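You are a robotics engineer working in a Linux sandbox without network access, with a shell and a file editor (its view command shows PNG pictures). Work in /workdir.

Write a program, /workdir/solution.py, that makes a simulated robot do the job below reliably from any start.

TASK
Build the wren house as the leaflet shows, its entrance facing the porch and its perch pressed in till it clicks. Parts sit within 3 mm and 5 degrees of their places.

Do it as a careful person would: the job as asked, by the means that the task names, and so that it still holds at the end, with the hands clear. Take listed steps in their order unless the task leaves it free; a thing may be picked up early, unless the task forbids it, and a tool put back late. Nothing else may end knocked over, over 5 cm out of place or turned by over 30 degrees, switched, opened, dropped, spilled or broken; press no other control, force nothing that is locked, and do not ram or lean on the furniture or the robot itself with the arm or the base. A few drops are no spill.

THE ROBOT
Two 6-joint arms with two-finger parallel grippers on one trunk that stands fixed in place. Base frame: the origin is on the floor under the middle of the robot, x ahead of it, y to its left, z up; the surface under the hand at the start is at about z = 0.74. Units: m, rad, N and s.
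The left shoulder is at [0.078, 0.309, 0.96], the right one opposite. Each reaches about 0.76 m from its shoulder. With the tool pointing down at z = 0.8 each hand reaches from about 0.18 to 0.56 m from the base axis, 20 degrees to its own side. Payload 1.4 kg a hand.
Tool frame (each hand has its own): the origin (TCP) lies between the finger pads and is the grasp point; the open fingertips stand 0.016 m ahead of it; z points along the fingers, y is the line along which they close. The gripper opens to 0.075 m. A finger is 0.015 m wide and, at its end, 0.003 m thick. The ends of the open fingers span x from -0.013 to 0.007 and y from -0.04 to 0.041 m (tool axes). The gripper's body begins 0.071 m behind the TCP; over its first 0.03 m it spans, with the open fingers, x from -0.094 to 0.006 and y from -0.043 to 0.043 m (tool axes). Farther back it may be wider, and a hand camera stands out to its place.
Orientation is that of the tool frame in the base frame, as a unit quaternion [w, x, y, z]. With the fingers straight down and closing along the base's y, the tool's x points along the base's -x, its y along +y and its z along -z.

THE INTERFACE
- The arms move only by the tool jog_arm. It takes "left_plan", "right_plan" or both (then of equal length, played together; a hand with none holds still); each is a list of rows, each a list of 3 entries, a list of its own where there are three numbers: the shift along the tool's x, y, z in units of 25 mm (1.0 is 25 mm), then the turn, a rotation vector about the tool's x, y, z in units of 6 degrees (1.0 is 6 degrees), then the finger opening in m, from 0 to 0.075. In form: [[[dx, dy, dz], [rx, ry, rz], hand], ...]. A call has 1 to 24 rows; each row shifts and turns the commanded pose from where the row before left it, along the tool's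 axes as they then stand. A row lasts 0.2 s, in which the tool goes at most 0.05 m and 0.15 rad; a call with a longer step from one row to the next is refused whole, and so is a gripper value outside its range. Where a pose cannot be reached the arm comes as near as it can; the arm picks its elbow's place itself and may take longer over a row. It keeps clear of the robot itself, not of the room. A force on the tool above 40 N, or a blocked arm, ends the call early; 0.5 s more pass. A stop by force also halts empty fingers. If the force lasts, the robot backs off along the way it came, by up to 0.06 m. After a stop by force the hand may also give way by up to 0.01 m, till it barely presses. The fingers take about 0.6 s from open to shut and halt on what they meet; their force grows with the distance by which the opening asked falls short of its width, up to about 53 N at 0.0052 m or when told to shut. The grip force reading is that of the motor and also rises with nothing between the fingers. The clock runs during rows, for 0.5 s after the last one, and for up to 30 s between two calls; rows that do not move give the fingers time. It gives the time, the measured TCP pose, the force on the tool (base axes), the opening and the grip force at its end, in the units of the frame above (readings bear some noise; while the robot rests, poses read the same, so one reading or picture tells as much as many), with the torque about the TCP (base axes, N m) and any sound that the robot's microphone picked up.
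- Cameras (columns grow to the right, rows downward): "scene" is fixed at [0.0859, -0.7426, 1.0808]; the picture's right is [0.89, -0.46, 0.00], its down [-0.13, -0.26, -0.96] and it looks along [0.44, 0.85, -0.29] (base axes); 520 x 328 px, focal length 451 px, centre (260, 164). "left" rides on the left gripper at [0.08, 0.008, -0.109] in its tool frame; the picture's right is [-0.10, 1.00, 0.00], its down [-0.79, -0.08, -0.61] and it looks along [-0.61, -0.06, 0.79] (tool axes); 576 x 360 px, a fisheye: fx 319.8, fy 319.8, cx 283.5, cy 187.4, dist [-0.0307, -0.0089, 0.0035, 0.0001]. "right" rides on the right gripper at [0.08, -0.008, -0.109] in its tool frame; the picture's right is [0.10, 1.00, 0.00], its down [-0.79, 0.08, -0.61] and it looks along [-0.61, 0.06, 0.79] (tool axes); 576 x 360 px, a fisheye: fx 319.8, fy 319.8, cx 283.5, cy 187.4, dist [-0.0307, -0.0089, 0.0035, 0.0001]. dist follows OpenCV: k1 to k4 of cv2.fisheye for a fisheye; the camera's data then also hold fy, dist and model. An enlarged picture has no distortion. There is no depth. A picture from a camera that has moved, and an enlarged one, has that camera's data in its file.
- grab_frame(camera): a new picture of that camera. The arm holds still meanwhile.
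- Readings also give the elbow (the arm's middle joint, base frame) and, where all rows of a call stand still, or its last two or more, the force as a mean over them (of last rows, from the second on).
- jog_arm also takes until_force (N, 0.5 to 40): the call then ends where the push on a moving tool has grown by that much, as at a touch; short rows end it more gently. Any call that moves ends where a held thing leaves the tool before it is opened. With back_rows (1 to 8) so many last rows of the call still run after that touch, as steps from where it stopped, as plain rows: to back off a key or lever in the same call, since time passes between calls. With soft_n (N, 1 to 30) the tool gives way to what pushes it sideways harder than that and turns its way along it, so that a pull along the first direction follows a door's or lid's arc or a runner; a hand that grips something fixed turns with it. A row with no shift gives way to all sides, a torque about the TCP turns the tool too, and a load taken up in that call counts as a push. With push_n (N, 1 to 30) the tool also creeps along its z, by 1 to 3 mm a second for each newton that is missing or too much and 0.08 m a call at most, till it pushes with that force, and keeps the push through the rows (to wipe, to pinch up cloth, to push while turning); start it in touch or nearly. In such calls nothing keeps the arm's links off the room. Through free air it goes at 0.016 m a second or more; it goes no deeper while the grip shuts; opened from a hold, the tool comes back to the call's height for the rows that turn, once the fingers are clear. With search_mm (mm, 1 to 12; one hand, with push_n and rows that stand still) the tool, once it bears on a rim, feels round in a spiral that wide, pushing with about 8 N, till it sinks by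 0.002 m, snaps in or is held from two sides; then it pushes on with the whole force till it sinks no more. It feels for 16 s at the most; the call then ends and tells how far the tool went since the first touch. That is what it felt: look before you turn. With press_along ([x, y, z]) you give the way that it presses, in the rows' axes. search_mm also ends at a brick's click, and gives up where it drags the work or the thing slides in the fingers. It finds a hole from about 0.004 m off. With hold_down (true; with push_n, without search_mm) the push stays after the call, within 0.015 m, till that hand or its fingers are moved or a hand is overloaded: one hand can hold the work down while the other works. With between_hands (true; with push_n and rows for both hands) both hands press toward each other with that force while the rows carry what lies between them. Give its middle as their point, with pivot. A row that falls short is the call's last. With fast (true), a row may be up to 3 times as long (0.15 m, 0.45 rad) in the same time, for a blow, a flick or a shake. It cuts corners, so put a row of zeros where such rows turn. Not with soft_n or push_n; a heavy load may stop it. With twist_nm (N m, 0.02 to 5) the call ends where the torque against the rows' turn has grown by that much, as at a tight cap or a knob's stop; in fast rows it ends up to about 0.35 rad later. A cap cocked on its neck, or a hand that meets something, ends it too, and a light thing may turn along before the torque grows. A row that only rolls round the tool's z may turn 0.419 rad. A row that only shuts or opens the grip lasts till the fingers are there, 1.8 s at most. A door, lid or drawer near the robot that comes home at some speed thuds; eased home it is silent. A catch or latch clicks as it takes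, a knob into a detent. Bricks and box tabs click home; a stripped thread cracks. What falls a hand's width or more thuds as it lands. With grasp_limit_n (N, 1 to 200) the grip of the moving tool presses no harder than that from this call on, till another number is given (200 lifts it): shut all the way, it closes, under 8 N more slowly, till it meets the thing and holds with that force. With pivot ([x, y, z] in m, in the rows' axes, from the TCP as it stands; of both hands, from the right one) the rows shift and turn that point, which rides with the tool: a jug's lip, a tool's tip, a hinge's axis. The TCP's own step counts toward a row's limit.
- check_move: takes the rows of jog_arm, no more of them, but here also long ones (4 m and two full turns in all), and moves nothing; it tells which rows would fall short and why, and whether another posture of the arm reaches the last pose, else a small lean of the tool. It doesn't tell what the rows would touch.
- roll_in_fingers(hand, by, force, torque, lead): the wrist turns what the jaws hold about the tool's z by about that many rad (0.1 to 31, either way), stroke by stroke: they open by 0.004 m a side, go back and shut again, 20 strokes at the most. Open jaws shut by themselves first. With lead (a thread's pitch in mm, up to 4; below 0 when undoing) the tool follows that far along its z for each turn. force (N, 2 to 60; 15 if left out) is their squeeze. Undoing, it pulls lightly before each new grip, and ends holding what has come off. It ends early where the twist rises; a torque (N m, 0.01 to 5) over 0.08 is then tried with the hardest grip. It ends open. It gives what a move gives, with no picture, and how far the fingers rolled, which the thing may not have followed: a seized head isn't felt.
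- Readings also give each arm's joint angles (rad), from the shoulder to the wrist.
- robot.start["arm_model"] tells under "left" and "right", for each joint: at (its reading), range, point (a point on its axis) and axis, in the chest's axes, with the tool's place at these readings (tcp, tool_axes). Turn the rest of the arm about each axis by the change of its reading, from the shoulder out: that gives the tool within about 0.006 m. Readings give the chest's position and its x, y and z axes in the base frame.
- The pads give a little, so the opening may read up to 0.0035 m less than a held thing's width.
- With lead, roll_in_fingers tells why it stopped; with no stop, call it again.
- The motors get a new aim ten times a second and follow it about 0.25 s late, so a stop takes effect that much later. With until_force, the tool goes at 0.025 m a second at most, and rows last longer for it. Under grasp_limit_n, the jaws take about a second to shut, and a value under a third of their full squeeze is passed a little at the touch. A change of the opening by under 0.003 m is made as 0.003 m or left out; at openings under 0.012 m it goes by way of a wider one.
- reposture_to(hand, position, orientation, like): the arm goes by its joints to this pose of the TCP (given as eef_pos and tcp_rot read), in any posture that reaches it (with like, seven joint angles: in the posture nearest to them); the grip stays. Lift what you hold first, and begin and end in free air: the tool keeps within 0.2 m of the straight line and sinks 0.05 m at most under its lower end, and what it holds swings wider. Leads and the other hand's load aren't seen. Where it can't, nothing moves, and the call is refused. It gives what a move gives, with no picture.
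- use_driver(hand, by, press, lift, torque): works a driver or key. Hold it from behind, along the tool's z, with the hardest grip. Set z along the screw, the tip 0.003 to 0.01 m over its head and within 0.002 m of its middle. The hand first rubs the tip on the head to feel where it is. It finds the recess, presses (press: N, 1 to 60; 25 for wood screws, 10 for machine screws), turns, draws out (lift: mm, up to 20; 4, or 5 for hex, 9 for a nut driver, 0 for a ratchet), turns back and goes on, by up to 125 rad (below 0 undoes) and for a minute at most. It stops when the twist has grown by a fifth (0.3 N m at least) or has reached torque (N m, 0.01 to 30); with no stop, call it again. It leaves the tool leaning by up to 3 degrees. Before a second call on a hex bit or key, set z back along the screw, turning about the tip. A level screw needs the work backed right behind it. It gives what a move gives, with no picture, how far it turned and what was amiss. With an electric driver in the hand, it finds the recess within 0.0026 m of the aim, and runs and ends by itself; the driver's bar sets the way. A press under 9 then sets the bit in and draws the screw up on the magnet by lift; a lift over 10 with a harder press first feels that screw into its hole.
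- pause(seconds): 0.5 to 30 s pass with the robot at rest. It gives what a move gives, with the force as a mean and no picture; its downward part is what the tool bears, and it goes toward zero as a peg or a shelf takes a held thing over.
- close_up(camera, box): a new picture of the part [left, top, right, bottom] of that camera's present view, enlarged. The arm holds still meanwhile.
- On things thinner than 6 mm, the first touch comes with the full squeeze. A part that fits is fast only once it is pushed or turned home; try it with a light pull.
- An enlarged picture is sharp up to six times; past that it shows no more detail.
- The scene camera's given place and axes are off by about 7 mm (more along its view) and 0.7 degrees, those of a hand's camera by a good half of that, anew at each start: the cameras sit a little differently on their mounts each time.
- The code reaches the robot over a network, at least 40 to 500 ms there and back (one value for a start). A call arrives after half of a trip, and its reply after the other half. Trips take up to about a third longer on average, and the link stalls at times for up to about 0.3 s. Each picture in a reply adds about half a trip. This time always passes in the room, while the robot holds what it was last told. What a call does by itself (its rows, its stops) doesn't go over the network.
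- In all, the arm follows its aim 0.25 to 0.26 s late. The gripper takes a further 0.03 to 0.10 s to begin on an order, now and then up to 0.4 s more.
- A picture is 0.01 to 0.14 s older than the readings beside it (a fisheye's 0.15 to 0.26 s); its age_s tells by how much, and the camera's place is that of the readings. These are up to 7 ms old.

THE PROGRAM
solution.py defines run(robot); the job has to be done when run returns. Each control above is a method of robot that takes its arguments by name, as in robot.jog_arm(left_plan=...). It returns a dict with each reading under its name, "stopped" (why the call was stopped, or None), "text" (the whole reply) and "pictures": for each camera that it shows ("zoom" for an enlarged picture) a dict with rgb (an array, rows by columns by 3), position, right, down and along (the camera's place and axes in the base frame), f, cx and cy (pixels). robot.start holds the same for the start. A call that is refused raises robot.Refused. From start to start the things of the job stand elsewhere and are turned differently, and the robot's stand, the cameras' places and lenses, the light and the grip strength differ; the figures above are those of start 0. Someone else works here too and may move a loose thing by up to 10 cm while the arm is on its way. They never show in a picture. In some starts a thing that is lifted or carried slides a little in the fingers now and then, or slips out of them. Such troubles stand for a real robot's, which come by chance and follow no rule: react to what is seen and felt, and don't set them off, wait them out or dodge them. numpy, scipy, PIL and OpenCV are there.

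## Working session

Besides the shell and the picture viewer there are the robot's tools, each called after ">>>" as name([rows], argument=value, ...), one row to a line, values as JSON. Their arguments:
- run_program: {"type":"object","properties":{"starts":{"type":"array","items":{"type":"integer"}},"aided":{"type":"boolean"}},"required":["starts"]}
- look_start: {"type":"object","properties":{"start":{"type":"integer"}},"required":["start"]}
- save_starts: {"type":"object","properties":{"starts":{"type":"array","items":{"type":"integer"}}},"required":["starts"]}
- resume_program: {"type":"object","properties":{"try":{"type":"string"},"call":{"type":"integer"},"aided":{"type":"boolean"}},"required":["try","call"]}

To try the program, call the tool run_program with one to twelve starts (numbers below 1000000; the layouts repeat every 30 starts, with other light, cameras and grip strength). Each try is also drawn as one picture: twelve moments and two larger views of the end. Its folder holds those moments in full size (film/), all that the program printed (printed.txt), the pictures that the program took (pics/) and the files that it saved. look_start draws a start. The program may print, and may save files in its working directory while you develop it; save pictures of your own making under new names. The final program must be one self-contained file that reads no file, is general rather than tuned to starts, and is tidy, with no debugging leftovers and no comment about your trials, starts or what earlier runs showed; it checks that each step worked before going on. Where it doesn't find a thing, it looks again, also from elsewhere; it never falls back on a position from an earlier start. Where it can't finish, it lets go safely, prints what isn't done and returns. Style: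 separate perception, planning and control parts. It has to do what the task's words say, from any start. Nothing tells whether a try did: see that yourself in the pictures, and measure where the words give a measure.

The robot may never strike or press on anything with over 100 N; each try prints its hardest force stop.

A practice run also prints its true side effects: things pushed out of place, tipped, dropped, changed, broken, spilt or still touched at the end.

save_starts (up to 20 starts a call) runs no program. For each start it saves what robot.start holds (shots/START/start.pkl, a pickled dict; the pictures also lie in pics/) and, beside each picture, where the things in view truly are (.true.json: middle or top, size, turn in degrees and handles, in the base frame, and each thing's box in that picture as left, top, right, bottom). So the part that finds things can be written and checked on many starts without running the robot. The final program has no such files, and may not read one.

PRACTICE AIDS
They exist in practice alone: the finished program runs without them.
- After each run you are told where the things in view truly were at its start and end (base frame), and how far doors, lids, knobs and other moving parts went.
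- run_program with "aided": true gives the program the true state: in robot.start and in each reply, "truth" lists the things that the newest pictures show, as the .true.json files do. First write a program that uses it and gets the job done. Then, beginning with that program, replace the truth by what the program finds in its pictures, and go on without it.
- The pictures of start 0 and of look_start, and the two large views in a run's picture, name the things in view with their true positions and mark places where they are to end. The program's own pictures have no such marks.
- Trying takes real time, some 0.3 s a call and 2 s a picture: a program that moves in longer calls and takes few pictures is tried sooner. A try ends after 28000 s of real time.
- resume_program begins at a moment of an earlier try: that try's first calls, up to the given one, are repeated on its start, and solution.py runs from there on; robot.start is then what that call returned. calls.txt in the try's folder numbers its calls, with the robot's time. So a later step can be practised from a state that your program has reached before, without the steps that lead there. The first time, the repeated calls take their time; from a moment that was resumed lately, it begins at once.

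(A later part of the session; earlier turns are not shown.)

```bash
cd /workdir/src; cat a_geometry.py b_parts.py
```

```text
import re
from contextlib import contextmanager
from dataclasses import dataclass, replace
from functools import lru_cache
from itertools import permutations, product, takewhile

import cv2
import numpy as np
from scipy.ndimage import gaussian_filter1d
from scipy.sparse.csgraph import dijkstra
from scipy.spatial import ConvexHull
from scipy.spatial.distance import cdist
from scipy.spatial.transform import Rotation

# ======================================================================================================================
# Geometry. Poses are 4 x 4 matrices in metres; a twist is a shift followed by a rotation vector.
# ======================================================================================================================

MM = 0.001
HANDS = ("left", "right")
OTHER = {"left": "right", "right": "left"}
SAME = np.eye(4)


def unit(v):
    v = np.asarray(v, float)
    return v / np.linalg.norm(v, axis=-1, keepdims=True)


def pose(R=None, p=None):
    T = np.eye(4)
    if R is not None:
        T[:3, :3] = R
    if p is not None:
        T[:3, 3] = p
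    return T


def shift(x=0.0, y=0.0, z=0.0):
    """A shift, given in mm."""
    return pose(None, (x * MM, y * MM, z * MM))


def turn(axis, degrees):
    return pose(spin("xyz".index(axis), np.radians(degrees)))


def spin(axis, angles):
    """Rotation matrices about the axis 0, 1 or 2, for an angle or an array of them."""
    c, s = np.cos(angles), np.sin(angles)
    i, j = (axis + 1) % 3, (axis + 2) % 3
    R = np.zeros(np.shape(angles) + (3, 3))
    R[..., axis, axis], R[..., i, i], R[..., j, j], R[..., j, i], R[..., i, j] = 1, c, c, s, -s
    return R


def rot(v):
    """The rotation matrix of a rotation vector."""
    angle = float(np.sqrt(v[0] * v[0] + v[1] * v[1] + v[2] * v[2]))
    if angle < 1e-12:
        return np.eye(3)
    x, y, z = v[0] / angle, v[1] / angle, v[2] / angle
    K = np.array([[0, -z, y], [z, 0, -x], [-y, x, 0]])
    return np.eye(3) + np.sin(angle) * K + (1 - np.cos(angle)) * K @ K


def rotvec(R):
    w = np.array([R[2, 1] - R[1, 2], R[0, 2] - R[2, 0], R[1, 0] - R[0, 1]]) / 2
    s, c = np.linalg.norm(w), (R[0, 0] + R[1, 1] + R[2, 2] - 1) / 2
    if c < -0.95:
        return Rotation.from_matrix(R[:3, :3]).as_rotvec()
    return w if s < 1e-9 else w * np.arctan2(s, c) / s


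def twist(x):
    return pose(rot(x[3:]), x[:3])


def twist_of(T):
    return np.r_[T[:3, 3], rotvec(T)]


def inv(T):
    return np.linalg.inv(T)


def apply(T, points):
    return np.asarray(points, float) @ np.swapaxes(T[..., :3, :3], -1, -2) + (T[:3, 3] if T.ndim == 2 else T[..., None, :3, 3])


def apart(A, B):
    """How many mm and degrees lie between two poses."""
    x = twist_of(inv(A) @ B)
    return np.linalg.norm(x[:3]) / MM, np.degrees(np.linalg.norm(x[3:]))


def between(A, B, count):
    """So many poses along the straight way from A to B, the last of them B."""
    x = twist_of(inv(A) @ B)
    return np.array([A @ twist(x * k / count) for k in range(1, count + 1)])


def doubt(mm, degrees):
    """The covariance of a pose that is known to so many mm and degrees (one figure, or one for each axis)."""
    return np.diag(np.r_[np.broadcast_to(mm, 3) * MM, np.radians(np.broadcast_to(degrees, 3))] ** 2.0)


def carry_over(T):
    """The matrix that turns a small twist of a frame into the twist of the frame at T in it."""
    R, p = T[:3, :3].T, T[:3, 3]
    return np.block([[R, R @ np.cross(np.eye(3), p).T], [np.zeros((3, 3)), R]])


DOWN = turn("y", 180)
from a_geometry import *

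# ======================================================================================================================
# Models of the kit and of the hand, drawn in mm
# ======================================================================================================================

COLOURS = ["orange", "red", "cream", "teal", "wood", "dowel", "grey"]
SHARP, SMOOTH, RIM = 0, 1, 2


def rect(x0, x1, y0, y1):
    return [(x0, y0), (x1, y0), (x1, y1), (x0, y1)]


class Shape:
    """A thing as convex solids, which hide and collide, and as points along its edges, which are seen."""

    def __init__(self, name, colour):
        self.name, self.main_colour = name, colour
        self.solids, self.corners, self._rows = [], [], []

    def solid(self, points):
        points = np.asarray(points, float) * MM
        self.solids.append(np.unique(np.round(ConvexHull(points).equations, 6), axis=0))
        self.corners.append(points)

    def box(self, x0, x1, y0, y1, z0, z1):
        self.solid([(x, y, z) for x, y in rect(x0, x1, y0, y1) for z in (z0, z1)])
        return self

    def edge(self, a, b, n1, n2, colour=None, kind=SHARP, spacing=3.0):
        """The edge from a to b between the faces with the normals n1 and n2."""
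        a, b = np.asarray(a, float), np.asarray(b, float)
        length = np.linalg.norm(b - a)
        count = max(1, round(length / spacing))
        for s in (np.arange(count) + 0.5) / count:
            self._rows.append(np.r_[(a + s * (b - a)) * MM, (b - a) / length, n1, n2, kind,
                                    COLOURS.index(colour or self.main_colour)])

    def prism(self, outline, lo, hi, axes, colour=None, skip=(), spacing=3.0):
        """outline runs anticlockwise in axes[0:2] and is drawn out along axes[2]. Faces in skip get no edges."""
        order = ["xyz".index(c) for c in axes]

        def at(u, v, w):
            p = np.zeros(3)
            p[order] = u, v, w
            return p

        self.solid([at(u, v, w) for u, v in outline for w in (lo, hi)])
        sides = list(zip(outline, outline[1:] + outline[:1]))
        normals = [unit(at(b[1] - a[1], a[0] - b[0], 0)) for a, b in sides]
        for i, (a, b) in enumerate(sides):
            following = (i + 1) % len(sides)
            for name, w, sign in (("lo", lo, -1), ("hi", hi, 1)):
                if i not in skip and name not in skip:
                    self.edge(at(*a, w), at(*b, w), normals[i], at(0, 0, sign), colour, spacing=spacing)
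            if i not in skip and following not in skip:
                self.edge(at(*b, lo), at(*b, hi), normals[i], normals[following], colour, spacing=0.4 * spacing)
        return self

    def rod(self, start, axis, profile, colour=None, spacing=1.5, sides=16):
        """A convex body of revolution; profile lists (distance along the axis, radius)."""
        axis = unit(axis)
        u = unit(np.cross(axis, [0, 1, 0] if abs(axis[1]) < 0.7 else [1, 0, 0]))
        v = np.cross(axis, u)

        def radial(k):
            return np.cos(2 * np.pi * k / sides) * u + np.sin(2 * np.pi * k / sides) * v

        def at(i, k):
            return np.asarray(start, float) + profile[i][0] * axis + profile[i][1] * radial(k)

        def face(i, k):
            if i < 0 or i >= len(profile) - 1:
                return -axis if i < 0 else axis
            (s0, r0), (s1, r1) = profile[i], profile[i + 1]
            return unit((s1 - s0) * radial(k + 0.5) + (r0 - r1) * axis)

        self.solid([at(i, k) for i in range(len(profile)) for k in range(0, sides, 2)])
        for k in range(sides):
            for i in range(len(profile)):
                self.edge(at(i, k), at(i, k + 1), face(i - 1, k), face(i, k), colour, SMOOTH, spacing)
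                if i + 1 < len(profile):
                    self.edge(at(i, k), at(i + 1, k), face(i, k - 1), face(i, k), colour, SMOOTH, spacing)
        return self

    def opening(self, loop, normal, spacing=2.0):
        """The rim of a slot in the face with this normal."""
        loop = np.asarray(loop, float)
        for a, b in zip(loop, np.roll(loop, -1, axis=0)):
            wall = unit(np.cross(normal, b - a))
            self.edge(a, b, normal, wall * np.sign(wall @ (loop.mean(0) - a)), None, RIM, spacing)

    def hole(self, centre, normal, radius, sides=16):
        u = unit(np.cross(normal, [1, 0, 0]))
        a = 2 * np.pi * np.arange(sides)[:, None] / sides
        ring = np.cos(a) * u + np.sin(a) * np.cross(normal, u)
        self.opening(centre + radius / np.cos(np.pi / sides) * ring, normal, 3.0)

    def done(self):
        rows = np.array(self._rows).reshape(-1, 14)
        self.points, self.along, self.n1, self.n2 = (rows[:, i:i + 3] for i in (0, 3, 6, 9))
        self.kind, self.colour = rows[:, 12].astype(int), rows[:, 13].astype(int)
        every = np.vstack(self.corners)
        self.lo, self.hi = every.min(0), every.max(0)
        self.middle = (self.lo + self.hi) / 2
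        self.radius = np.linalg.norm(every - self.middle, axis=1).max()
        self.skin = self.points[np.unique(np.round(self.points / (9 * MM)), axis=0, return_index=True)[1]]
        return self


SLOPE = 35.0
SLOPE_PEG = np.array([36.0, 95 + 19 * np.tan(np.radians(SLOPE))])
RIDGE = 95 + 43 * np.tan(np.radians(SLOPE))
TAB = 14.0
PERCH_HEIGHT = 36.0
RING = np.array([0, 0, 75]) * MM


def floor_shape():
    """The origin is on top, amid the four slots; the porch lies toward -y."""
    shape = Shape("floor", "orange").prism(rect(-75, 75, -100, 70), -18, 0, "xyz")
    for side in (-50, 50):
        shape.opening([(x, side + y, 0) for x, y in rect(-28.5, 28.5, -5.5, 5.5)], (0, 0, 1))
        shape.opening([(side + x, y, 0) for x, y in rect(-5.5, 5.5, -20.5, 20.5)], (0, 0, 1))
    return shape.done()


def add_tab(shape, half):
    shape.prism([(1.5 - half, -TAB), (half - 1.5, -TAB), (half, 1.5 - TAB), (half, 0), (-half, 0), (-half, 1.5 - TAB)],
                -5, 5, "xzy", "wood", skip=(3,))


def gable_shape(entrance):
    """The origin is amid the lower edge; the entrance's ring faces -y."""
    shape = Shape("entrance gable" if entrance else "plain gable", "red")
    shape.prism([(-55, 0), (55, 0), (55, 95), (12, RIDGE), (-12, RIDGE), (-55, 95)], -5, 5, "xzy")
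    add_tab(shape, 28)
    shape.rod((0, 0, RIDGE), (0, 0, 1), [(0, 3), (13, 3), (14, 2)], "wood")
    for side in (-1, 1):
        normal = (side * np.sin(np.radians(SLOPE)), 0, np.cos(np.radians(SLOPE)))
        shape.rod((side * SLOPE_PEG[0], 0, SLOPE_PEG[1]), normal, [(0, 3), (11, 3), (12, 2)], "wood")
    if entrance:
        shape.hole(np.array([0, -5, PERCH_HEIGHT]), (0, -1, 0), 3.7)
        shape.solid([(21 * np.cos(a), y, 75 + 21 * np.sin(a)) for a in np.arange(8) * np.pi / 4 for y in (-7, -5)])
    return shape.done()


def wall_shape():
    shape = Shape("wall", "cream").prism(rect(-44, 44, 0, 91), -5, 5, "xzy")
    add_tab(shape, 20)
    return shape.done()


def panel_shape():
    """The origin is amid the underside; +x runs up the roof."""
    shape = Shape("roof panel", "teal").prism(rect(-39, 39, -76, 76), 0, 8, "xyz")
    shape.prism(rect(-39, 21, -7, 7), 8, 20, "xyz", skip=("lo",), spacing=2)
    for y in (-50, 50):
        shape.hole(np.array([11, y, 8]), (0, 0, 1), 3.8)
        shape.hole(np.array([11, y, 0]), (0, 0, -1), 3.8)
    return shape.done()


def beam_shape():
    shape = Shape("ridge beam", "orange").prism(rect(-23, 23, -80, 80), 10, 18, "xyz")
    shape.prism(rect(-9.5, 9.5, -79.5, 79.5), 0, 10, "xyz", skip=("hi",))
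    for y in (-50, 50):
        shape.hole(np.array([0, y, 18]), (0, 0, 1), 3.85)
    return shape.done()


def perch_shape():
    """The origin is at the shoulder; the thin tip points along +x."""
    shape = Shape("perch", "dowel").rod((0, 0, 0), (1, 0, 0), [(-36, 4.8), (-35.5, 5.6), (-34.3, 6), (0, 6)], spacing=1.0)
    return shape.rod((0, 0, 0), (1, 0, 0), [(0, 3.6), (7.5, 3.6), (9, 2.4)], spacing=0.7).done()


def tray_shape():
    """The origin is on top, amid the mat, whose edges are the ones looked for."""
    shape, corners = Shape("tray", "grey").box(-125, 125, -150, 150, -9, 0), [(x, y, 0) for x, y in rect(-120, 120, -145, 145)]
    for a, b in zip(corners, corners[1:] + corners[:1]):
        shape.edge(a, b, (0, 0, 1), unit(np.add(a, b) - (0, 0, 9999)), spacing=6)
    return shape.done()


# A finger, from its tip to its root: z, the x of its back edge, and its thickness. Its front edge is at x = 6.
FINGER = np.array([(16, -5, 2.5), (12, -8.5, 3.1), (-8, -26.5, 6.6), (-14, -32, 7.9), (-25, -42, 12.3),
                   (-38, -61, 17.5), (-52, -82, 24.5), (-62, -95, 24.5)])


@lru_cache(maxsize=None)
def hand_shape(gap):
    """The hand, in the tool's frame, with the edges that its own camera sees."""
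    shape = Shape("hand", "grey").box(-94, 8, -50, 50, -101, -60)
    for side in (-1, 1):
        def at(x, thickness, z):
            return x, side * (gap / MM / 2 + thickness), z

        shape.solid([at(x, t, z) for z, back, thick in FINGER for x in (back, 6) for t in (0, thick)])
        shape.edge(at(6, 2.92, 13), at(5.97, 6.64, -8), (1, 0, 0), (0, side, 3), spacing=1)
        shape.edge(at(6.46, 7.88, -14), at(6.85, 17.49, -38), (1, 0, 0), (0, side, 3), spacing=1)
        shape.edge(at(6, 0.7, 15.7), at(6, 1.9, 15.7), (1, 0, 0), (0, 0, 1), spacing=0.15)
    return shape.done()


FLOOR, PLAIN, ENTRANCE, WALL = floor_shape(), gable_shape(False), gable_shape(True), wall_shape()
PANEL, BEAM, PERCH = panel_shape(), beam_shape(), perch_shape()
BOARDS = (PLAIN, ENTRANCE, WALL)
BLOCK = Shape("perch block", "wood").prism(rect(-20, 20, -20, 20), 0, 14, "xyz", spacing=2).done()
TRAY = tray_shape()
BORDER = Shape("tray's border", "wood").box(-127, 127, 143, 152, -9, 0).box(-127, 127, -152, -143, -9, 0)
BORDER.box(118, 127, -152, 152, -9, 0).box(-127, -118, -152, 152, -9, 0).done()
RACK = Shape("rack", "wood").prism(rect(-60, 60, -130, 130), -16, 0, "xyz", spacing=8).box(-100, 100, -150, 150, -25, -16).done()
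LEAFLET = Shape("leaflet", "grey").prism([(0, 0), (3, 0), (155, 264), (152, 265)], -210, 210, "yzx", spacing=10).done()
WRIST = Shape("wrist", "grey").box(-86, -2, -42, 42, -260, -101).box(-2, 108, -27, 27, -138, -92).done()
FOREARM = Shape("forearm", "grey").box(-280, 40, -42, 42, -42, 42).done()
STAND = Shape("stand", "grey").box(-92, 158, -500, 500, 827, 900).box(-82, 3, -45, 45, 890, 1600).done()
WORKTOP = Shape("bench", "grey").box(100, 1200, -1000, 1000, 600, 740).done()

BENCH, TRAY_TOP = 740.0, 749.0

# The arms keep farther from the robot's stand unless the work is close to it
FURNITURE, BARE_FURNITURE = ([(STAND, shift(x=spare)), (WORKTOP, SAME)] for spare in (12, 0))

# Where the boards stand in the rack, the perch's block on the tray, and the perch in its block
RACK_SLOTS = [(WALL, shift(0, -105)), (WALL, shift(0, -35)), (ENTRANCE, shift(0, 40)), (PLAIN, shift(0, 110))]
BLOCK_SPOT, IN_BLOCK = shift(80, -105), shift(z=14) @ turn("y", 90)

# How things lie on a level surface at z = 0; the first is the usual one
RESTS = {FLOOR: [shift(z=18)], PANEL: [SAME, shift(z=20) @ turn("x", 180)], BEAM: [SAME, shift(z=18) @ turn("y", 180)],
         PERCH: [shift(z=6)], RACK: [shift(z=25)], TRAY: [shift(z=9)], LEAFLET: [SAME]}
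RESTS.update({board: [shift(z=5) @ turn("x", 90), shift(z=5) @ turn("x", -90)] for board in BOARDS})


def set_on_level(shape, T):
    """The pose T raised or lowered till the shape touches the level z = 0."""
    return pose(None, (0, 0, -apply(T, np.vstack(shape.corners))[:, 2].min())) @ T


def leanings(shape):
    """Poses on a level surface at z = 0 with one side of a shape up after another, in steps of about 30 degrees."""
    return [set_on_level(shape, turn("x", tilt) @ turn("z", around)) for tilt in range(0, 181, 30)
            for around in np.arange(0, 359, 360 / max(1, 4 * round(2.8 * np.sin(np.radians(tilt)))))
            if around < 180 or len(LIKE_TURNS[shape]) == 1]


# Where the parts go, in the floor's frame
PLACES = {
    PLAIN: [shift(0, 50, 0)],
    WALL: [shift(x, 0, 0) @ turn("z", 90) for x in (-50, 50)],
    ENTRANCE: [shift(0, -50, 0)],
    PANEL: [turn("z", a) @ shift(-SLOPE_PEG[0], 0, SLOPE_PEG[1]) @ turn("y", -SLOPE) @ shift(-11) for a in (0, 180)],
    BEAM: [shift(0, 0, RIDGE)],
    PERCH: [shift(0, -55, PERCH_HEIGHT) @ turn("z", 90)],
}
LEAFLET_ORDER = [PLAIN, WALL, WALL, ENTRANCE, PANEL, PANEL, BEAM, PERCH]

# The turns after which a part looks and fits as before
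HALF_TURN = np.array([SAME, turn("z", 180)])
LIKE_TURNS = {FLOOR: SAME[None], PLAIN: HALF_TURN, ENTRANCE: SAME[None], WALL: HALF_TURN, PANEL: SAME[None],
              BEAM: HALF_TURN, PERCH: np.array([turn("x", a) for a in range(0, 360, 15)])}

# The way in which a part goes into its place, in its own frame; how many mm of it are guided; the points that lead
WAYS = {PLAIN: ((0, 0, -1), TAB, [(-28, 0, -TAB), (28, 0, -TAB)]), WALL: ((0, 0, -1), TAB, [(-20, 0, -TAB), (20, 0, -TAB)]),
        PANEL: ((0, 0, -1), 12.0, [(11, -50, 0), (11, 50, 0)]), BEAM: ((0, 0, -1), 14.0, [(0, -50, 0), (0, 50, 0)]),
        PERCH: ((1, 0, 0), 9.0, [(9, 0, 0)])}
WAYS[ENTRANCE] = WAYS[PLAIN]

# Boards that go in close beside others come down this much nearer to the porch
ASIDE = {WALL: shift(y=-9), ENTRANCE: shift(y=-9)}


def drawn_out(shape, mm):
    """The pose of a part that is drawn so many mm out of its place, in the frame of that place."""
    return shift(*-mm * np.array(WAYS[shape][0]))
```

```bash
cd /workdir/src; cat e_reach.py; sed -n 1,330p f_plan.py
```

```text
from b_parts import *

# ======================================================================================================================
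# Planning: what an arm can reach and what it would touch
# ======================================================================================================================


class Kinematics:
    """One arm (a yaw, three pitches, a swing and a roll) in closed form, for arrays of poses or of angles."""

    JOINTS = [0, 1, 3, 4, 5, 6]
    SQUARE = np.array([0, 0, np.pi / 2, np.pi / 2, np.pi / 2, 0])
    WORKING = np.array([0, 0.7, 1.3, 1.0, np.pi / 2, 0])
    SOFTNESS = np.radians([0.3, 0.33, 0.38, 5.6, 5.6, 5.6])  # per N m

    def __init__(self, start, hand):
        model = start["arm_model"][hand]
        at, points, axes = (np.array(model[key])[self.JOINTS] for key in ("at", "point", "axis"))
        self.lo, self.hi = np.array(model["range"])[self.JOINTS].T
        T = pose(None, start["chest position"])
        for i, change in enumerate(self.SQUARE - at):
            R = rot(unit(axes[i]) * change)
            T, points[i], axes[i] = T @ pose(R, points[i] - R @ points[i]), apply(T, points[i]), T[:3, :3] @ axes[i]
        self.sign = np.sign([axes[0, 2], 1, 1, 1, -axes[4, 0], -axes[5, 2]])
        self.base = np.array([points[0, 0], points[0, 1], points[1, 2]])
        self.offset = points[1, 0] - points[0, 0]
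        self.upper = points[2, 2] - points[1, 2]
        self.fore = (points[3] - points[2]) * [1, 0, 1]
        self.drop = points[3, 2] - points[4, 2]
        self.tcp = DOWN[:3, :3] @ (apply(T, model["tcp"]) - [points[5, 0], points[5, 1], points[4, 2]]) * [1, 0, 1]

    def links(self, q):
        """The tool's pose; the places of the shoulder, the elbow and the two wrist joints; the links' axes."""
        a = (np.asarray(q) - self.SQUARE) * self.sign
        yaw = spin(2, a[..., 0])
        axes = [yaw @ spin(1, a[..., 1:k].sum(-1)) for k in (2, 3, 4)]
        points = [self.base + self.offset * yaw[..., 0]]
        for R, link in zip(axes, ([0, 0, self.upper], self.fore, [0, 0, -self.drop])):
            points.append(points[-1] + R @ np.asarray(link, float))
        T = np.zeros(a.shape[:-1] + (4, 4))
        T[..., :3, :3] = axes[2] @ spin(0, -a[..., 4]) @ spin(2, -a[..., 5]) @ DOWN[:3, :3]
        T[..., :3, 3], T[..., 3, 3] = points[-1] + T[..., :3, :3] @ self.tcp, 1
        return T, points, axes

    def forward(self, q):
        return self.links(q)[0]

    def inverse(self, T):
        """The joint angles, and how far the elbow is from straight: below 0 where the pose is out of reach."""
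        wrist = T[..., :3, 3] - T[..., :3, :3] @ self.tcp - self.base
        yaw = np.arctan2(wrist[..., 1], wrist[..., 0])
        R = spin(2, -yaw) @ T[..., :3, :3] @ DOWN[:3, :3]
        pitch = np.arctan2(R[..., 0, 2], R[..., 2, 2])
        swing = np.arcsin(np.clip(R[..., 1, 2], -1, 1))
        roll = -np.arctan2(R[..., 1, 0], R[..., 1, 1])
        r = np.hypot(wrist[..., 0], wrist[..., 1]) - self.offset + self.drop * np.sin(pitch)
        z = wrist[..., 2] + self.drop * np.cos(pitch)
        fore = np.linalg.norm(self.fore)
        bend = (r * r + z * z - self.upper ** 2 - fore ** 2) / (2 * self.upper * fore)
        elbow = np.arccos(np.clip(bend, -1, 1))
        shoulder = np.arctan2(r, z) - np.arctan2(fore * np.sin(elbow), self.upper + fore * np.cos(elbow))
        elbow = elbow - np.arctan2(self.fore[0], self.fore[2])
        q = np.stack([yaw, shoulder, elbow, pitch - shoulder - elbow, swing, roll], -1) * self.sign + self.SQUARE
        return q, 2 * (1 - bend)

    def margin(self, q):
        return np.minimum(q - self.lo, self.hi - q).min(-1)

    def sag(self, q):
        """The torques (N m) of the arm's own weight on its joints, roughly."""
        T, points, axes = self.links(q)
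        weights = [(9.8, 1, (points[0] + points[1]) / 2), (10.8, 2, (points[1] + 2 * points[2]) / 3),
                   (3.9, 3, points[3]), (6.9, 4, T[..., :3, 3] + T[..., :3, :3] @ [-0.04, 0, -0.1])]
        hinges = [axes[0][..., 1]] * 3 + [-axes[2][..., 0]]
        torques = np.zeros(np.shape(q))
        for joint, (hinge, point) in enumerate(zip(hinges, points), 1):
            for weight, last, centre in weights:
                if joint <= last:
                    lever = centre - point
                    torques[..., joint] += weight * (lever[..., 0] * hinge[..., 1] - lever[..., 1] * hinge[..., 0])
        return torques * self.sign

    def give(self, q, point, force):
        """The offsets of the joints' commands with which a point, given in the tool's frame, pushes with that force."""
        places = apply(self.forward(q + 1e-6 * np.eye(7, 6)), [point])[:, 0]
        return self.SOFTNESS * ((places[:6] - places[6]) @ force) / 1e-6

    def spheres(self, q):
        """Centres and radii of spheres round the links from the shoulder to the wrist."""
        _, (shoulder, elbow, knuckle, wrist), (_, fore, drop) = self.links(q)
        centres = [shoulder + (elbow - shoulder) * s for s in (0, 0.25, 0.5, 0.75, 1)]
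        centres += [knuckle - fore[..., 0] * s for s in (0.24, 0.18, 0.12, 0.06, 0)]
        centres += [wrist + drop[..., 0] * s for s in (0, 0.065)]
        return np.stack(centres, -2), np.array([50] * 6 + [42] * 4 + [40, 48]) * MM


def hand_spheres():
    """Spheres round the hand: centres with the fingers shut, radii with room to spare, and their finger's side."""
    rows = []
    for side in (-1, 1):
        for z in (16, 12, 6, -2, -12, -24, -36, -48, -61):
            back, thick = (np.interp(-z, -FINGER[:, 0], FINGER[:, k]) for k in (1, 2))
            spare = np.interp(-z, (-6, 60), (1.2, 4))
            for x in np.linspace(back, 6, 2 + int((6 - back) / (10 + 3 * spare))):
                rows += [(x, side * (spare - 1.2), z, spare, side), (x, side * thick, z, spare, side)]
    rows += [(x, y, -83, 17, 0) for x in (-86, -58, -30, -2) for y in (-38, 0, 38)]
    rows += [(-44, 0, -125, 38, 0), (0, 0, -112, 12, 0), (25, 0, -112, 12, 0), (50, 0, -112, 13, 0), (82, 0, -112, 25, 0)]
    rows = np.array(rows, float)
    return rows[:, :3] * MM, rows[:, 3] * MM, rows[:, 4]


HAND_CENTRES, HAND_RADII, HAND_SIDES = hand_spheres()


def hand_centres(tools, gaps):
    opened = np.multiply.outer(np.broadcast_to(gaps, len(tools)) / 2, np.outer(HAND_SIDES, (0, 1, 0)))
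    return apply(tools, HAND_CENTRES + opened)


def clearance(centres, radii, bodies, cap=0.02):
    """For each row of spheres, its least distance to the bodies, a list of (shape, pose), up to cap."""
    radii = np.broadcast_to(radii, centres.shape[1])
    least = np.full(len(centres), cap)
    lo, hi = (centres - radii[:, None]).min(1) - cap, (centres + radii[:, None]).max(1) + cap
    for shape, T in bodies:
        corners = apply(T, np.vstack(shape.corners))
        near = np.flatnonzero(((lo < corners.max(0)) & (hi > corners.min(0))).all(1))
        local = apply(inv(T), centres[near])
        outside = np.linalg.norm(local - np.clip(local, shape.lo, shape.hi), axis=2)
        row, column = np.nonzero(outside < radii + cap)
        if len(row):
            inside = np.min([(local[row, column] @ p[:, :3].T + p[:, 3]).max(1) for p in shape.solids], axis=0)
            distance = np.where(outside[row, column] > 0, np.maximum(inside, outside[row, column]), inside)
            np.minimum.at(least, near[row], distance - radii[column])
    return least


class Grips:
    """The ways to take a part: in its frame, the tool's poses when it holds it and when the open fingers enter; the
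    widths held, the openings before, and costs. Those that cost RESCUE or more are meant for a part that has fallen."""

    RESCUE = 6.0

    def __init__(self, shape, rows):
        tools, entries, widths, openings, costs = (np.array(column) for column in zip(*rows))
        keep = (clearance(hand_centres(tools, (widths + 3) * MM), HAND_RADII, [(shape, SAME)]) > 0) | (shape is FLOOR)
        self.tools, self.entries, self.costs = tools[keep], entries[keep], costs[keep]
        self.widths, self.openings = widths[keep] * MM, openings[keep] * MM


def pinches(x, y, tip, headings, tilts, width, opening, cost=0.0, rest=SAME, best=0):
    """Rows for Grips with the tool from above a thing that lies as rest does, its pads at x, y and its lowest point
    at the height tip. A tilt raises the camera's side, and costs the more the farther it is from the best one."""
    rows = []
    for heading, tilt in product(headings, tilts):
        T = turn("z", heading) @ DOWN @ turn("y", tilt)
        ends = apply(T, np.array([(6, 0, 16), (-5, 0, 16), (-8.5, 0, 12)]) * MM)
        T[:3, 3] = np.array([x, y, tip]) * MM - np.r_[apply(T, (0, 0, 0.011))[:2], ends[:, 2].min()]
        rows.append((inv(rest) @ T, inv(rest) @ T, width, opening, cost + 0.3 * ((tilt - best) / 40) ** 2))
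    return rows


def rim_pinches(shape, upright, angles, headings, width):
    """Rows for Grips on the faces of a flat part, from these sides of it; upright puts its faces toward +y and -y."""
    rows = []
    for angle, x in product(angles, (-25, 0, 25)):
        rest = turn("y", angle) @ upright
        top = apply(rest, np.vstack(shape.corners))[:, 2].max() / MM
        rows += pinches(x, 0, top - 20, headings, (-45, -15, 20), width, 30, Grips.RESCUE + abs(x) / 60, rest)
    return rows


def panel_scoops():
    """Rows for Grips on a panel that lies on its cleat, too wide for the fingers: one of them slides under its rim at a
    slant, and the panel tips up to that slant as they shut."""
    rows, opening = [], 44
    spots = [*product((0, 180), (-56, -28, 0, 28, 56)), *product((90, 270), (-22, 0, 22))]
    ways = [*product((24, 33, 42, 50), [0]), *product((24, 36), (-28, 28))]
    for (heading, y), (slant, yaw), roll in product(spots, ways, (0, 180)):
        rest = turn("z", heading) @ RESTS[PANEL][1]
        rim = inv(rest) @ shift(apply(rest, PANEL.corners[0])[:, 0].min() / MM, y, 12) @ turn("z", yaw)
        level = turn("z", 90) @ turn("x", 90) @ turn("z", roll)
        entry = shift(1.5 + 7 / np.tan(np.radians(slant)), 0, -10) @ turn("y", slant) @ shift(-16, 0, opening / 2 + 2.5) @ level
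        tool = shift(-inv(entry)[2, 3] / MM, 0, 4) @ level
        rows.append((rim @ tool, rim @ entry, 8, opening, Grips.RESCUE + (slant + abs(yaw) / 2 + abs(y) / 6) / 15 + heading % 180 / 90))
    return rows


def board_grips(shape):
    """By the faces; a gable also by its top peg; when lying flat, by that peg or by the ends of the tab."""
    sides = (0, 180) if shape is ENTRANCE else (0,)
    spots = [(0, 66), (-24, 66), (24, 66)] if shape is WALL else [(0, 99), (-24, 93), (24, 93), (-42, 72), (42, 72)]
    rows = [row for x, tip in spots for row in pinches(x, 0, tip, sides, range(-60, 46, 15), 10, 34, abs(x) / 60)]
    rows += rim_pinches(shape, shift(z=-45), (90, 180, 270), sides, 10)
    tab = 40 if shape is WALL else 56
    ends = [(-8.5, tab, 0.0), (-11.5, tab, 0.5)]
    if shape is not WALL:
        rows += pinches(0, 0, RIDGE + 1.6, np.add(sides, 90), (-35, -25, -15), 6, 26, 1.2)
        ends += [(RIDGE + 8.5, 6, 0.5)]
    for side, (z, width, cost) in product(sides, ends):
        for tip, more in ((1.6, 0), (4, 1.5)):
            rows += pinches(0, -z, tip, (90, -90), range(-45, 46, 15), width, min(width + 16, 75), Grips.RESCUE + cost + more,
                            RESTS[shape][0] @ turn("z", side))
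    return rows


def grip_table():
    tilts, along, across = (-45, -35, -25, -12, 0, 12, 24, 34), (0, 180), (90, -90)
    panel = [row for x in (-22, -4, 8) for row in pinches(x, 0, 10.3, along, tilts, 14, 34, abs(x) / 80)]
    panel += pinches(-9, 0, 10.3, across, tilts[:-1], 60, 75, 0.5)
    panel += rim_pinches(PANEL, turn("x", 90) @ shift(z=-4), (0, 90, 180, 270), along, 8) + panel_scoops()
    beam = [row for y in (-25, 0, 25) for row in pinches(0, y, 9, [90], tilts, 46, 64, abs(y) / 80)]
    for y, (tip, width) in product((-45, 45), ((1.6, 46), (10, 19))):
        beam += pinches(0, y, tip, [90], tilts, width, width + 18, Grips.RESCUE, RESTS[BEAM][1])
    perch = pinches(-17, 0, -4.4, [180], (26, 32, 37, 45, 52), 12, 26, best=35)
    for x, opening, cost in ((-17, 26, 0.3), (-7, 20, 0.8), (-29, 20, 0.8)):
        perch += pinches(x, 0, -4.4, along, (-40, -20, 0), 12, opening, cost)
    perch += pinches(-13.5, 0, -4.4, across, (-35, -20, 0), 45, 56, 1)
    floor = []
    for x, y, headings, width in ((-65.25, 0, across, 19.5), (65.25, 0, across, 19.5), (0, 62.75, along, 14.5), (0, -77.75, along, 44.5)):
        floor += pinches(x, y, -12, headings, (-35, -20, 0), width, width + 7.5, width / 300, best=35)
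    table = {PANEL: panel, BEAM: beam, PERCH: perch, FLOOR: floor, **{shape: board_grips(shape) for shape in BOARDS}}
    return {shape: Grips(shape, rows) for shape, rows in table.items()}


def finished_house(*but):
    """(shape, pose) of the floor and of all that goes on it but for these shapes, in the floor's frame."""
    return [(FLOOR, SAME)] + [(shape, place) for shape in PLACES if shape not in but for place in PLACES[shape]]


def backing_poses():
    """Tool poses, in the floor's frame, with the shut fingers just behind the plain gable, opposite the perch."""
    tools = np.array([shift(0, 57, PERCH_HEIGHT) @ turn("z", swing) @ turn("x", 90 + slant) @ turn("z", roll) @ shift(z=-16)
                      for swing in (-50, -25, 0, 25, 50) for slant in (20, 32, 44, 56) for roll in range(0, 360, 30)])
    back = shift(y=5) @ tools
    ground = [(WORKTOP, shift(-500, 0, -BENCH - 18))]
    return tools[clearance(hand_centres(back, 0.0), HAND_RADII, finished_house() + ground) > 0]


GRIPS, BACKINGS = grip_table(), backing_poses()
from d_scene import *

# ======================================================================================================================
# Planning: sites, grips and routes
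# ======================================================================================================================

HOVER = 16.0
DETOUR, FAILURE = 4.0, 3.0
LIFT = shift(z=22)
PARKING = {"left": shift(245, 410, 1005) @ DOWN, "right": shift(245, -410, 1005) @ DOWN}
NEAR_SITES = np.array([SAME, shift(7, 7) @ turn("z", 3), shift(-7, 7) @ turn("z", -3), shift(y=-9)])
HAND_MARKS = np.array([(0, 0, 16), (80, 0, -110), (-90, 45, -80), (-90, -45, -80)]) * MM


class Setback(Exception):
    """A step cannot be planned, or did not work out."""


@dataclass
class Grip:
    """A hand and one of the ways in which it can take a thing; see Grips."""

    hand: str
    tool: np.ndarray
    entry: np.ndarray
    width: float
    opening: float

    @classmethod
    def listed(cls, hand, grips, index, turned=SAME):
        return cls(hand, turned @ grips.tools[index], turned @ grips.entries[index], grips.widths[index], grips.openings[index])


class Fitting:
    """A held part and its seat, given in the floor's frame. Lengths along its way count in mm from the first touch."""

    def __init__(self, scene, part, seat):
        self.scene, self.part, self.seat = scene, part, seat
< truncated lines 279-284 >
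...f.seat @ drawn_out(self.part.shape, self.guided + out)
                @ inv(self.part.local))

    def offsets(self, aside=SAME):
        """How far the leading points are from where they are to end."""
        return apply(inv(self.scene.where(self.scene.house) @ aside @ self.seat) @ self.scene.where(self.part), self.leads) - self.leads

    def miss(self, aside=SAME):
        return np.linalg.norm(np.cross(self.offsets(aside), self.way), axis=1).max()

    def depth(self):
        return self.guided + (self.offsets() @ self.way).min() / MM

    def entered(self):
        return 2 < self.depth() < self.guided + 6 and self.miss() < 0.008

    def squared(self):
        """The tool's pose with the part turned about its leading points till it is square to its place."""
        lead, tool = self.leads.mean(0), self.tool(0)
        return pose(None, apply(self.scene.where(self.part), lead) - apply(tool @ self.part.local, lead)) @ tool

    def dithers(self):
        """Displacements across the way for one try after another."""
        u, v = (np.roll(self.way, k) @ self.seat[:3, :3].T for k in (1, 2))
        return [SAME, SAME] + [shift(*w) for w in (u + v, -u - v, u - v, v - u, 2.2 * u, -2.2 * u, 2.2 * v, -2.2 * v)]


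def travel(A, B):
    """How far the hand's farthest point moves between tool poses."""
    return np.linalg.norm(apply(A, HAND_MARKS) - apply(B, HAND_MARKS), axis=-1).max(-1)


def cheapest(costs):
    """The indices of the finite costs, the cheapest first."""
    order = np.argsort(costs, axis=None)[:np.isfinite(costs).sum()]
    return zip(*np.unravel_index(order, costs.shape))


def shortest_way(nodes, weights, free):
    """The shortest chain from nodes[0] to nodes[1] whose links are all free, or None. Links are tested as needed."""
    lengths, passed = np.linalg.norm((nodes[:, None] - nodes) * weights, axis=2) + 0.04, set()
    for _ in range(500):
        before, chain = dijkstra(lengths, indices=1, return_predecessors=True)[1], [0]
        if before[0] < 0:
            break
        while chain[-1] != 1:
            chain.append(before[chain[-1]])
        for link in zip(chain, chain[1:]):
            if link not in passed and not free(*nodes[list(link)]):
                lengths[link] = lengths[link[::-1]] = np.inf
                break
            passed.add(link)
        else:
            return nodes[chain]
    return None


def flat_poses(rows):
    """Level poses from rows of x, y and heading."""
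    rows = np.atleast_2d(rows)
    T = np.tile(SAME, (len(rows), 1, 1))
    T[:, :3, :3], T[:, :2, 3] = spin(2, rows[:, 2]), rows[:, :2]
    return T


def place_poses(shape, places):
    """In the floor's frame, each way for a part to sit in these places, and its pose when it hovers before them."""
    seats = np.array([place @ like for place in places for like in LIKE_TURNS[shape]])
    return seats, ASIDE.get(shape, SAME) @ seats @ drawn_out(shape, WAYS[shape][1] + HOVER)


def let_go(widths):
    """The opening that lets go of a thing of that width."""
    return np.minimum(widths + 14 * MM, 0.075)


class Hunt:
    """Spots on the bench, weighted by how likely it is that a missing thing is there."""

    def __init__(self, scene, thing):
        self.scene, self.thing = scene, thing
        grid = np.mgrid[0.2:0.68:0.03, -0.54:0.57:0.03].reshape(2, -1).T
        self.spots = np.array([(x, y, (scene.support((x, y, 0)) + 8) * MM) for x, y in grid])
        self.nearness = 1 / (1 + (cdist(grid, grid) / 0.05) ** 2) ** 2
        last = next((near.local[:2, 3] for near in (thing, scene.tray) if near.local is not None), grid.mean(0))
        self.weights = 1 / (1 + (np.linalg.norm(grid - last, axis=1) / 0.08) ** 2) ** 2

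    def next_spot(self):
        best = np.argmax(self.nearness @ self.weights)
        self.weights *= 1 - 0.5 * self.nearness[best]
        return self.spots[best]

    def searched(self, view):
        """Takes weight off the spots that a view has shown, unless something of the thing's colour lies near them."""
        near = np.linalg.norm(self.spots - view.camera[:3, 3], axis=1) < 0.42
        strays = coloured_spots(view, self.thing.shape.main_colour, TRAY_TOP * MM, 0.01, view.covered(self.scene.lookalikes(self.thing)))
        bare = (cdist(self.spots[:, :2], strays) < 0.04).sum(1) < 15
        self.weights[near & bare & view.shows(self.spots, self.scene.blinds(view.hand, self.thing))] *= 0.25


class Sliding:
    """Slides of the floor over the bench. A pose is given by a row: its x, its y and its heading."""

    MARGIN = 0.01

    def __init__(self, scene):
        self.now, self.bodies = scene.where(scene.house), scene.bodies(scene.house)
        self.start = np.r_[self.now[:2, 3], np.arctan2(self.now[1, 0], self.now[0, 0])]

    @staticmethod
    def poses(rows):
        return flat_poses(rows) @ shift(z=BENCH) @ RESTS[FLOOR][0]

    @staticmethod
    def steps(a, b):
        return np.linspace(a, b, 2 + int(np.linalg.norm((b - a) * [1, 1, 0.12]) / 0.008))

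    def room(self, rows):
        return clearance(apply(self.poses(rows), FLOOR.skin), 0, self.bodies)

    def free(self, a, b):
        rows = self.steps(a, b)
        need = self.room(self.start) - 0.001 + 0.1 * np.linalg.norm((rows - self.start) * [1, 1, 0.1], axis=1)
        return (self.room(rows) >= np.minimum(need, self.MARGIN)).all()

    def path(self, site, random):
        """Poses from the present one to a site, which keep the margin to all else once they have gained it."""
        end = np.r_[site[:2, 3], self.start[2] + rotvec(inv(self.now) @ site)[2]]
        rows = self.start + random.random((300, 1)) * (end - self.start) + random.normal(size=(300, 3)) * [0.03, 0.04, 0.3]
        way = shortest_way(np.vstack([self.start, end, rows[self.room(rows) > self.MARGIN + 0.002][:60]]), [1, 1, 0.1], self.free)
        if way is None:
            raise Setback("there is no free way for the floor")
        return self.poses(np.vstack([self.start] + [self.steps(a, b)[1:] for a, b in zip(way, way[1:])]))


class Planner:
    """Plans from what the scene holds. Costs grow near the joints' ends and near the shunned tool poses, at which
    work has failed; they are infinite for what cannot be done."""

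    ROUTE_ROOM = 0.016

    def __init__(self, scene):
        self.scene, self.random = scene, np.random.default_rng(0)
        self.shunned = {hand: [] for hand in HANDS}

    # ---- reach and room

    def strain(self, hand, *stages):
        margin = np.min([self.scene.margin(hand, tools) for tools in stages], axis=0)
        return np.where(margin > 3, 4 / np.maximum(margin, 3), np.inf)

    def spheres(self, hand, tools, gaps):
        links, radii = self.scene.arms[hand].spheres(self.scene.posture(hand, tools)[0])
        return np.concatenate([links[:, 2:], hand_centres(tools, gaps)], axis=1), np.r_[radii[2:], HAND_RADII]

    def room(self, hand, tools, gaps, bodies, load=None, other=None, furniture=FURNITURE):
        """The least distance of an arm and its load from the bodies, the furniture and the other arm's spheres."""
        bodies = bodies + furniture
        centres, radii = self.spheres(hand, tools, gaps)
        least = clearance(centres, radii, bodies)
        if load is not None:
            carried = tools @ load.local
            skin = apply(carried, load.shape.skin)
            small = np.vstack([apply(T, shape.skin) for shape, T in bodies if shape not in (TRAY, LEAFLET)])
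            least = np.min([least, clearance(skin, 0, bodies), clearance(apply(inv(carried), small), 0, [(load.shape, SAME)])], axis=0)
            centres, radii = np.concatenate([centres, skin], axis=1), np.r_[radii, np.zeros(skin.shape[1])]
        if other is not None:
            points, sizes = other
            near = ((centres.min(1) < points.max(0) + 0.12) & (centres.max(1) > points.min(0) - 0.12)).all(1)
            for row in np.flatnonzero(near):
                least[row] = min(least[row], (cdist(centres[row], points) - radii[:, None] - sizes).min())
        return least

    def other_arm(self, hand, tool=None, gap=None):
        """The spheres of the arm that is not this hand's, as it stands or with its tool at that pose."""
        other = OTHER[hand]
        centres, radii = self.spheres(other, (self.scene.tool(other) if tool is None else tool)[None], gap or self.scene.gap[other])
        return centres[0], radii

    def rate(self, hand, tools, hovers, gaps, bodies, other=None):
        """The costs of working at these tool poses, coming from those, with the fingers so far open."""
        costs = self.strain(hand, tools, hovers)
        rows = np.isfinite(costs)
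        gaps = np.broadcast_to(gaps, costs.shape)[rows]
        room = np.minimum(*(self.room(hand, T[rows], gaps, bodies, None, other, BARE_FURNITURE)
                            for T in (shift(z=1.5) @ tools, hovers)))
        spare = clearance(hand_centres(tools[rows], gaps), HAND_RADII, FURNITURE[:1], 0.006)
        costs[rows] += np.where(room > 0, 1 - np.minimum(room / 0.006, 1), np.inf) + (1 - spare / 0.006) ** 2
        for tool in self.shunned[hand]:
            costs += FAILURE * np.maximum(1 - travel(tools, tool) / 0.06, 0)
        return costs

    # ---- ways for an arm

    def route(self, hand, goal):
        """Joint readings between which an arm can go straight, from where it is to a pose of its tool."""
        scene, load = self.scene, self.scene.load(hand)
        if scene.margin(hand, goal) < 1:
            raise Setback("the pose is out of reach")
        bodies, other = scene.bodies(load), self.other_arm(hand)
        ends = np.array([scene.q[hand], scene.angles(hand, goal)])
        end_tools = scene.tool(hand, ends)
        end_room = self.room(hand, end_tools, scene.gap[hand], bodies, load, other)

        def clear(q):
            tools = scene.tool(hand, q)
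            need = (end_room - 0.0015 + 0.12 * travel(tools[:, None], end_tools)).min(1)
            return self.room(hand, tools, scene.gap[hand], bodies, load, other) >= np.minimum(need, self.ROUTE_ROOM)

        def free(a, b):
            way = travel(*(scene.tool(hand, np.linspace(a, b, 9))[k] for k in (slice(8), slice(1, 9)))).sum()
            q = np.linspace(a, b, 3 + int(way / 0.01))
            return clear(q[::4]).all() and clear(q).all()

        if free(*ends):
            return ends
        line = scene.tool(hand, np.linspace(*ends, 5))
        for spread in (0.04, 0.08, 0.14):
            scatter = self.random.normal(size=(400, 6)) * spread * [1, 1, 1, 3, 3, 5] + [0, 0, spread, 0, 0, 0]
            tools = [shift(z=z) @ T for z in (30, 60, 100, 150) for T in line]
            tools += [pose(rot(x[3:]) @ T[:3, :3], T[:3, 3] + x[:3]) for x, T in zip(scatter, self.random.choice(line, 400))]
            q = scene.angles(hand, np.array(tools)[scene.margin(hand, np.array(tools)) > 3])
            way = shortest_way(np.vstack([ends, q[clear(q)][:70]]), [0.4, 0.35, 0.3, 0.2, 0.2, 0.1], free)
            if way is not None:
                return way
        raise Setback("there is no free route")

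    def way_out(self, hand, tool, gap, ways=None, load=None, other=None):
        """The end of the best short straight way from a tool pose in a tight spot into the open, and the room there."""
        bodies, lengths = self.scene.bodies(load), np.arange(0, 81, 4) * MM
        if ways is None:
            level = unit(np.cross(tool[:3, 1], (0, 1e-6, 1)))
            up = np.cross(level, tool[:3, 1])
            ways = [up, -tool[:3, 2], unit(up - tool[:3, 2]), unit(up + 2 * level), unit(up - 2 * level), (0, 0, 1)]
        options = []
        for k, way in enumerate(ways):
            tools = np.array([pose(None, np.multiply(way, length)) @ tool for length in lengths])
            room = self.room(hand, tools, gap, bodies, load, other, BARE_FURNITURE)
            good = (self.scene.margin(hand, tools) > 2) & ((room > min(room[0] - 0.001, 0)) | (load is not None))
            tightest = np.minimum.accumulate(room)
            if load is None:
                room = np.minimum(room, self.room(hand, tools, 0.0, bodies, furniture=BARE_FURNITURE))
            count = 1 + np.logical_and.accumulate(good[1:]).sum()
            options += zip((room + tightest - 0.03 * lengths - 0.0007 * k)[:count], tools, room)
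        return max(options, key=lambda option: option[0])[1:]

    def way_off(self, thing):
        """The direction in which to take a thing away: out of a socket that it is in, else up."""
        T = self.scene.where(thing)
        for socket in self.scene.sockets(thing):
            if np.linalg.norm((T - socket)[:3, 3]) < 0.025 and T[:3, :3] @ WAYS[thing.shape][0] @ socket[:3, :3] @ WAYS[thing.shape][0] > 0.9:
                return -socket[:3, :3] @ WAYS[thing.shape][0]
        return np.array([0, 0, 1.0])

    def viewpoints(self, hand, point):
        """Tool poses at which a hand's camera has a point before it, from different sides, the handiest first."""
        scene, load = self.scene, self.scene.load(hand)
        aims = np.array([pose(None, -apply(scene.mounts[hand], distance * unit((aside, -0.28, 1))))
                         for distance in (0.28, 0.35, 0.43) for aside in (-0.35, 0, 0.35)])
        tools = np.concatenate([pose(None, point) @ turn("z", heading) @ DOWN @ turn("y", tilt) @ aims
                                for heading in range(0, 360, 20) for tilt in (-30, -15, 0, 15)])
        eyes = (tools @ scene.mounts[hand])[:, :3, 3] - point
        costs = self.strain(hand, tools) + travel(tools, scene.tool(hand)) + 3 * np.linalg.norm(eyes, axis=1)
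        rows, (centres, radii) = np.isfinite(costs), self.other_arm(hand)
        room = self.room(hand, tools[rows], scene.gap[hand], scene.bodies(load), load, (centres, radii + 0.02))
        costs[rows] += np.where(room > self.ROUTE_ROOM + 0.002, 0, np.inf)
        chosen, sides = [], unit(eyes)
        for k, in cheapest(costs):
            if (sides[chosen] @ sides[k] < np.cos(np.radians(14))).all():
                chosen.append(k)
        return tools[chosen]

    def witnesses(self, hand, part):
        """Poses from which a free hand's camera tells how a part stands to the house, the most telling first."""
        scene, (way, _, leads) = self.scene, WAYS[part.shape]
        leads, across = np.array(leads) * MM, np.eye(3) - np.outer(way, way)
        known = np.linalg.inv(doubt(2, 1.5)) + 0.3 * scene.promise(OTHER[hand], scene.tool(OTHER[hand]), part)

        def scatter(tool):
            covariance = np.linalg.inv(known + scene.promise(hand, tool, part))
            slopes = [across @ carry_over(pose(None, lead))[:3] for lead in leads]
            return np.sqrt(max(np.trace(J @ covariance @ J.T) for J in slopes))

        tools = self.viewpoints(hand, apply(scene.where(part), leads.mean(0)))[:30]
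        return tools[np.argsort([scatter(tool) * (1 + 0.01 * k) for k, tool in enumerate(tools)])]

    # ---- taking and placing
```

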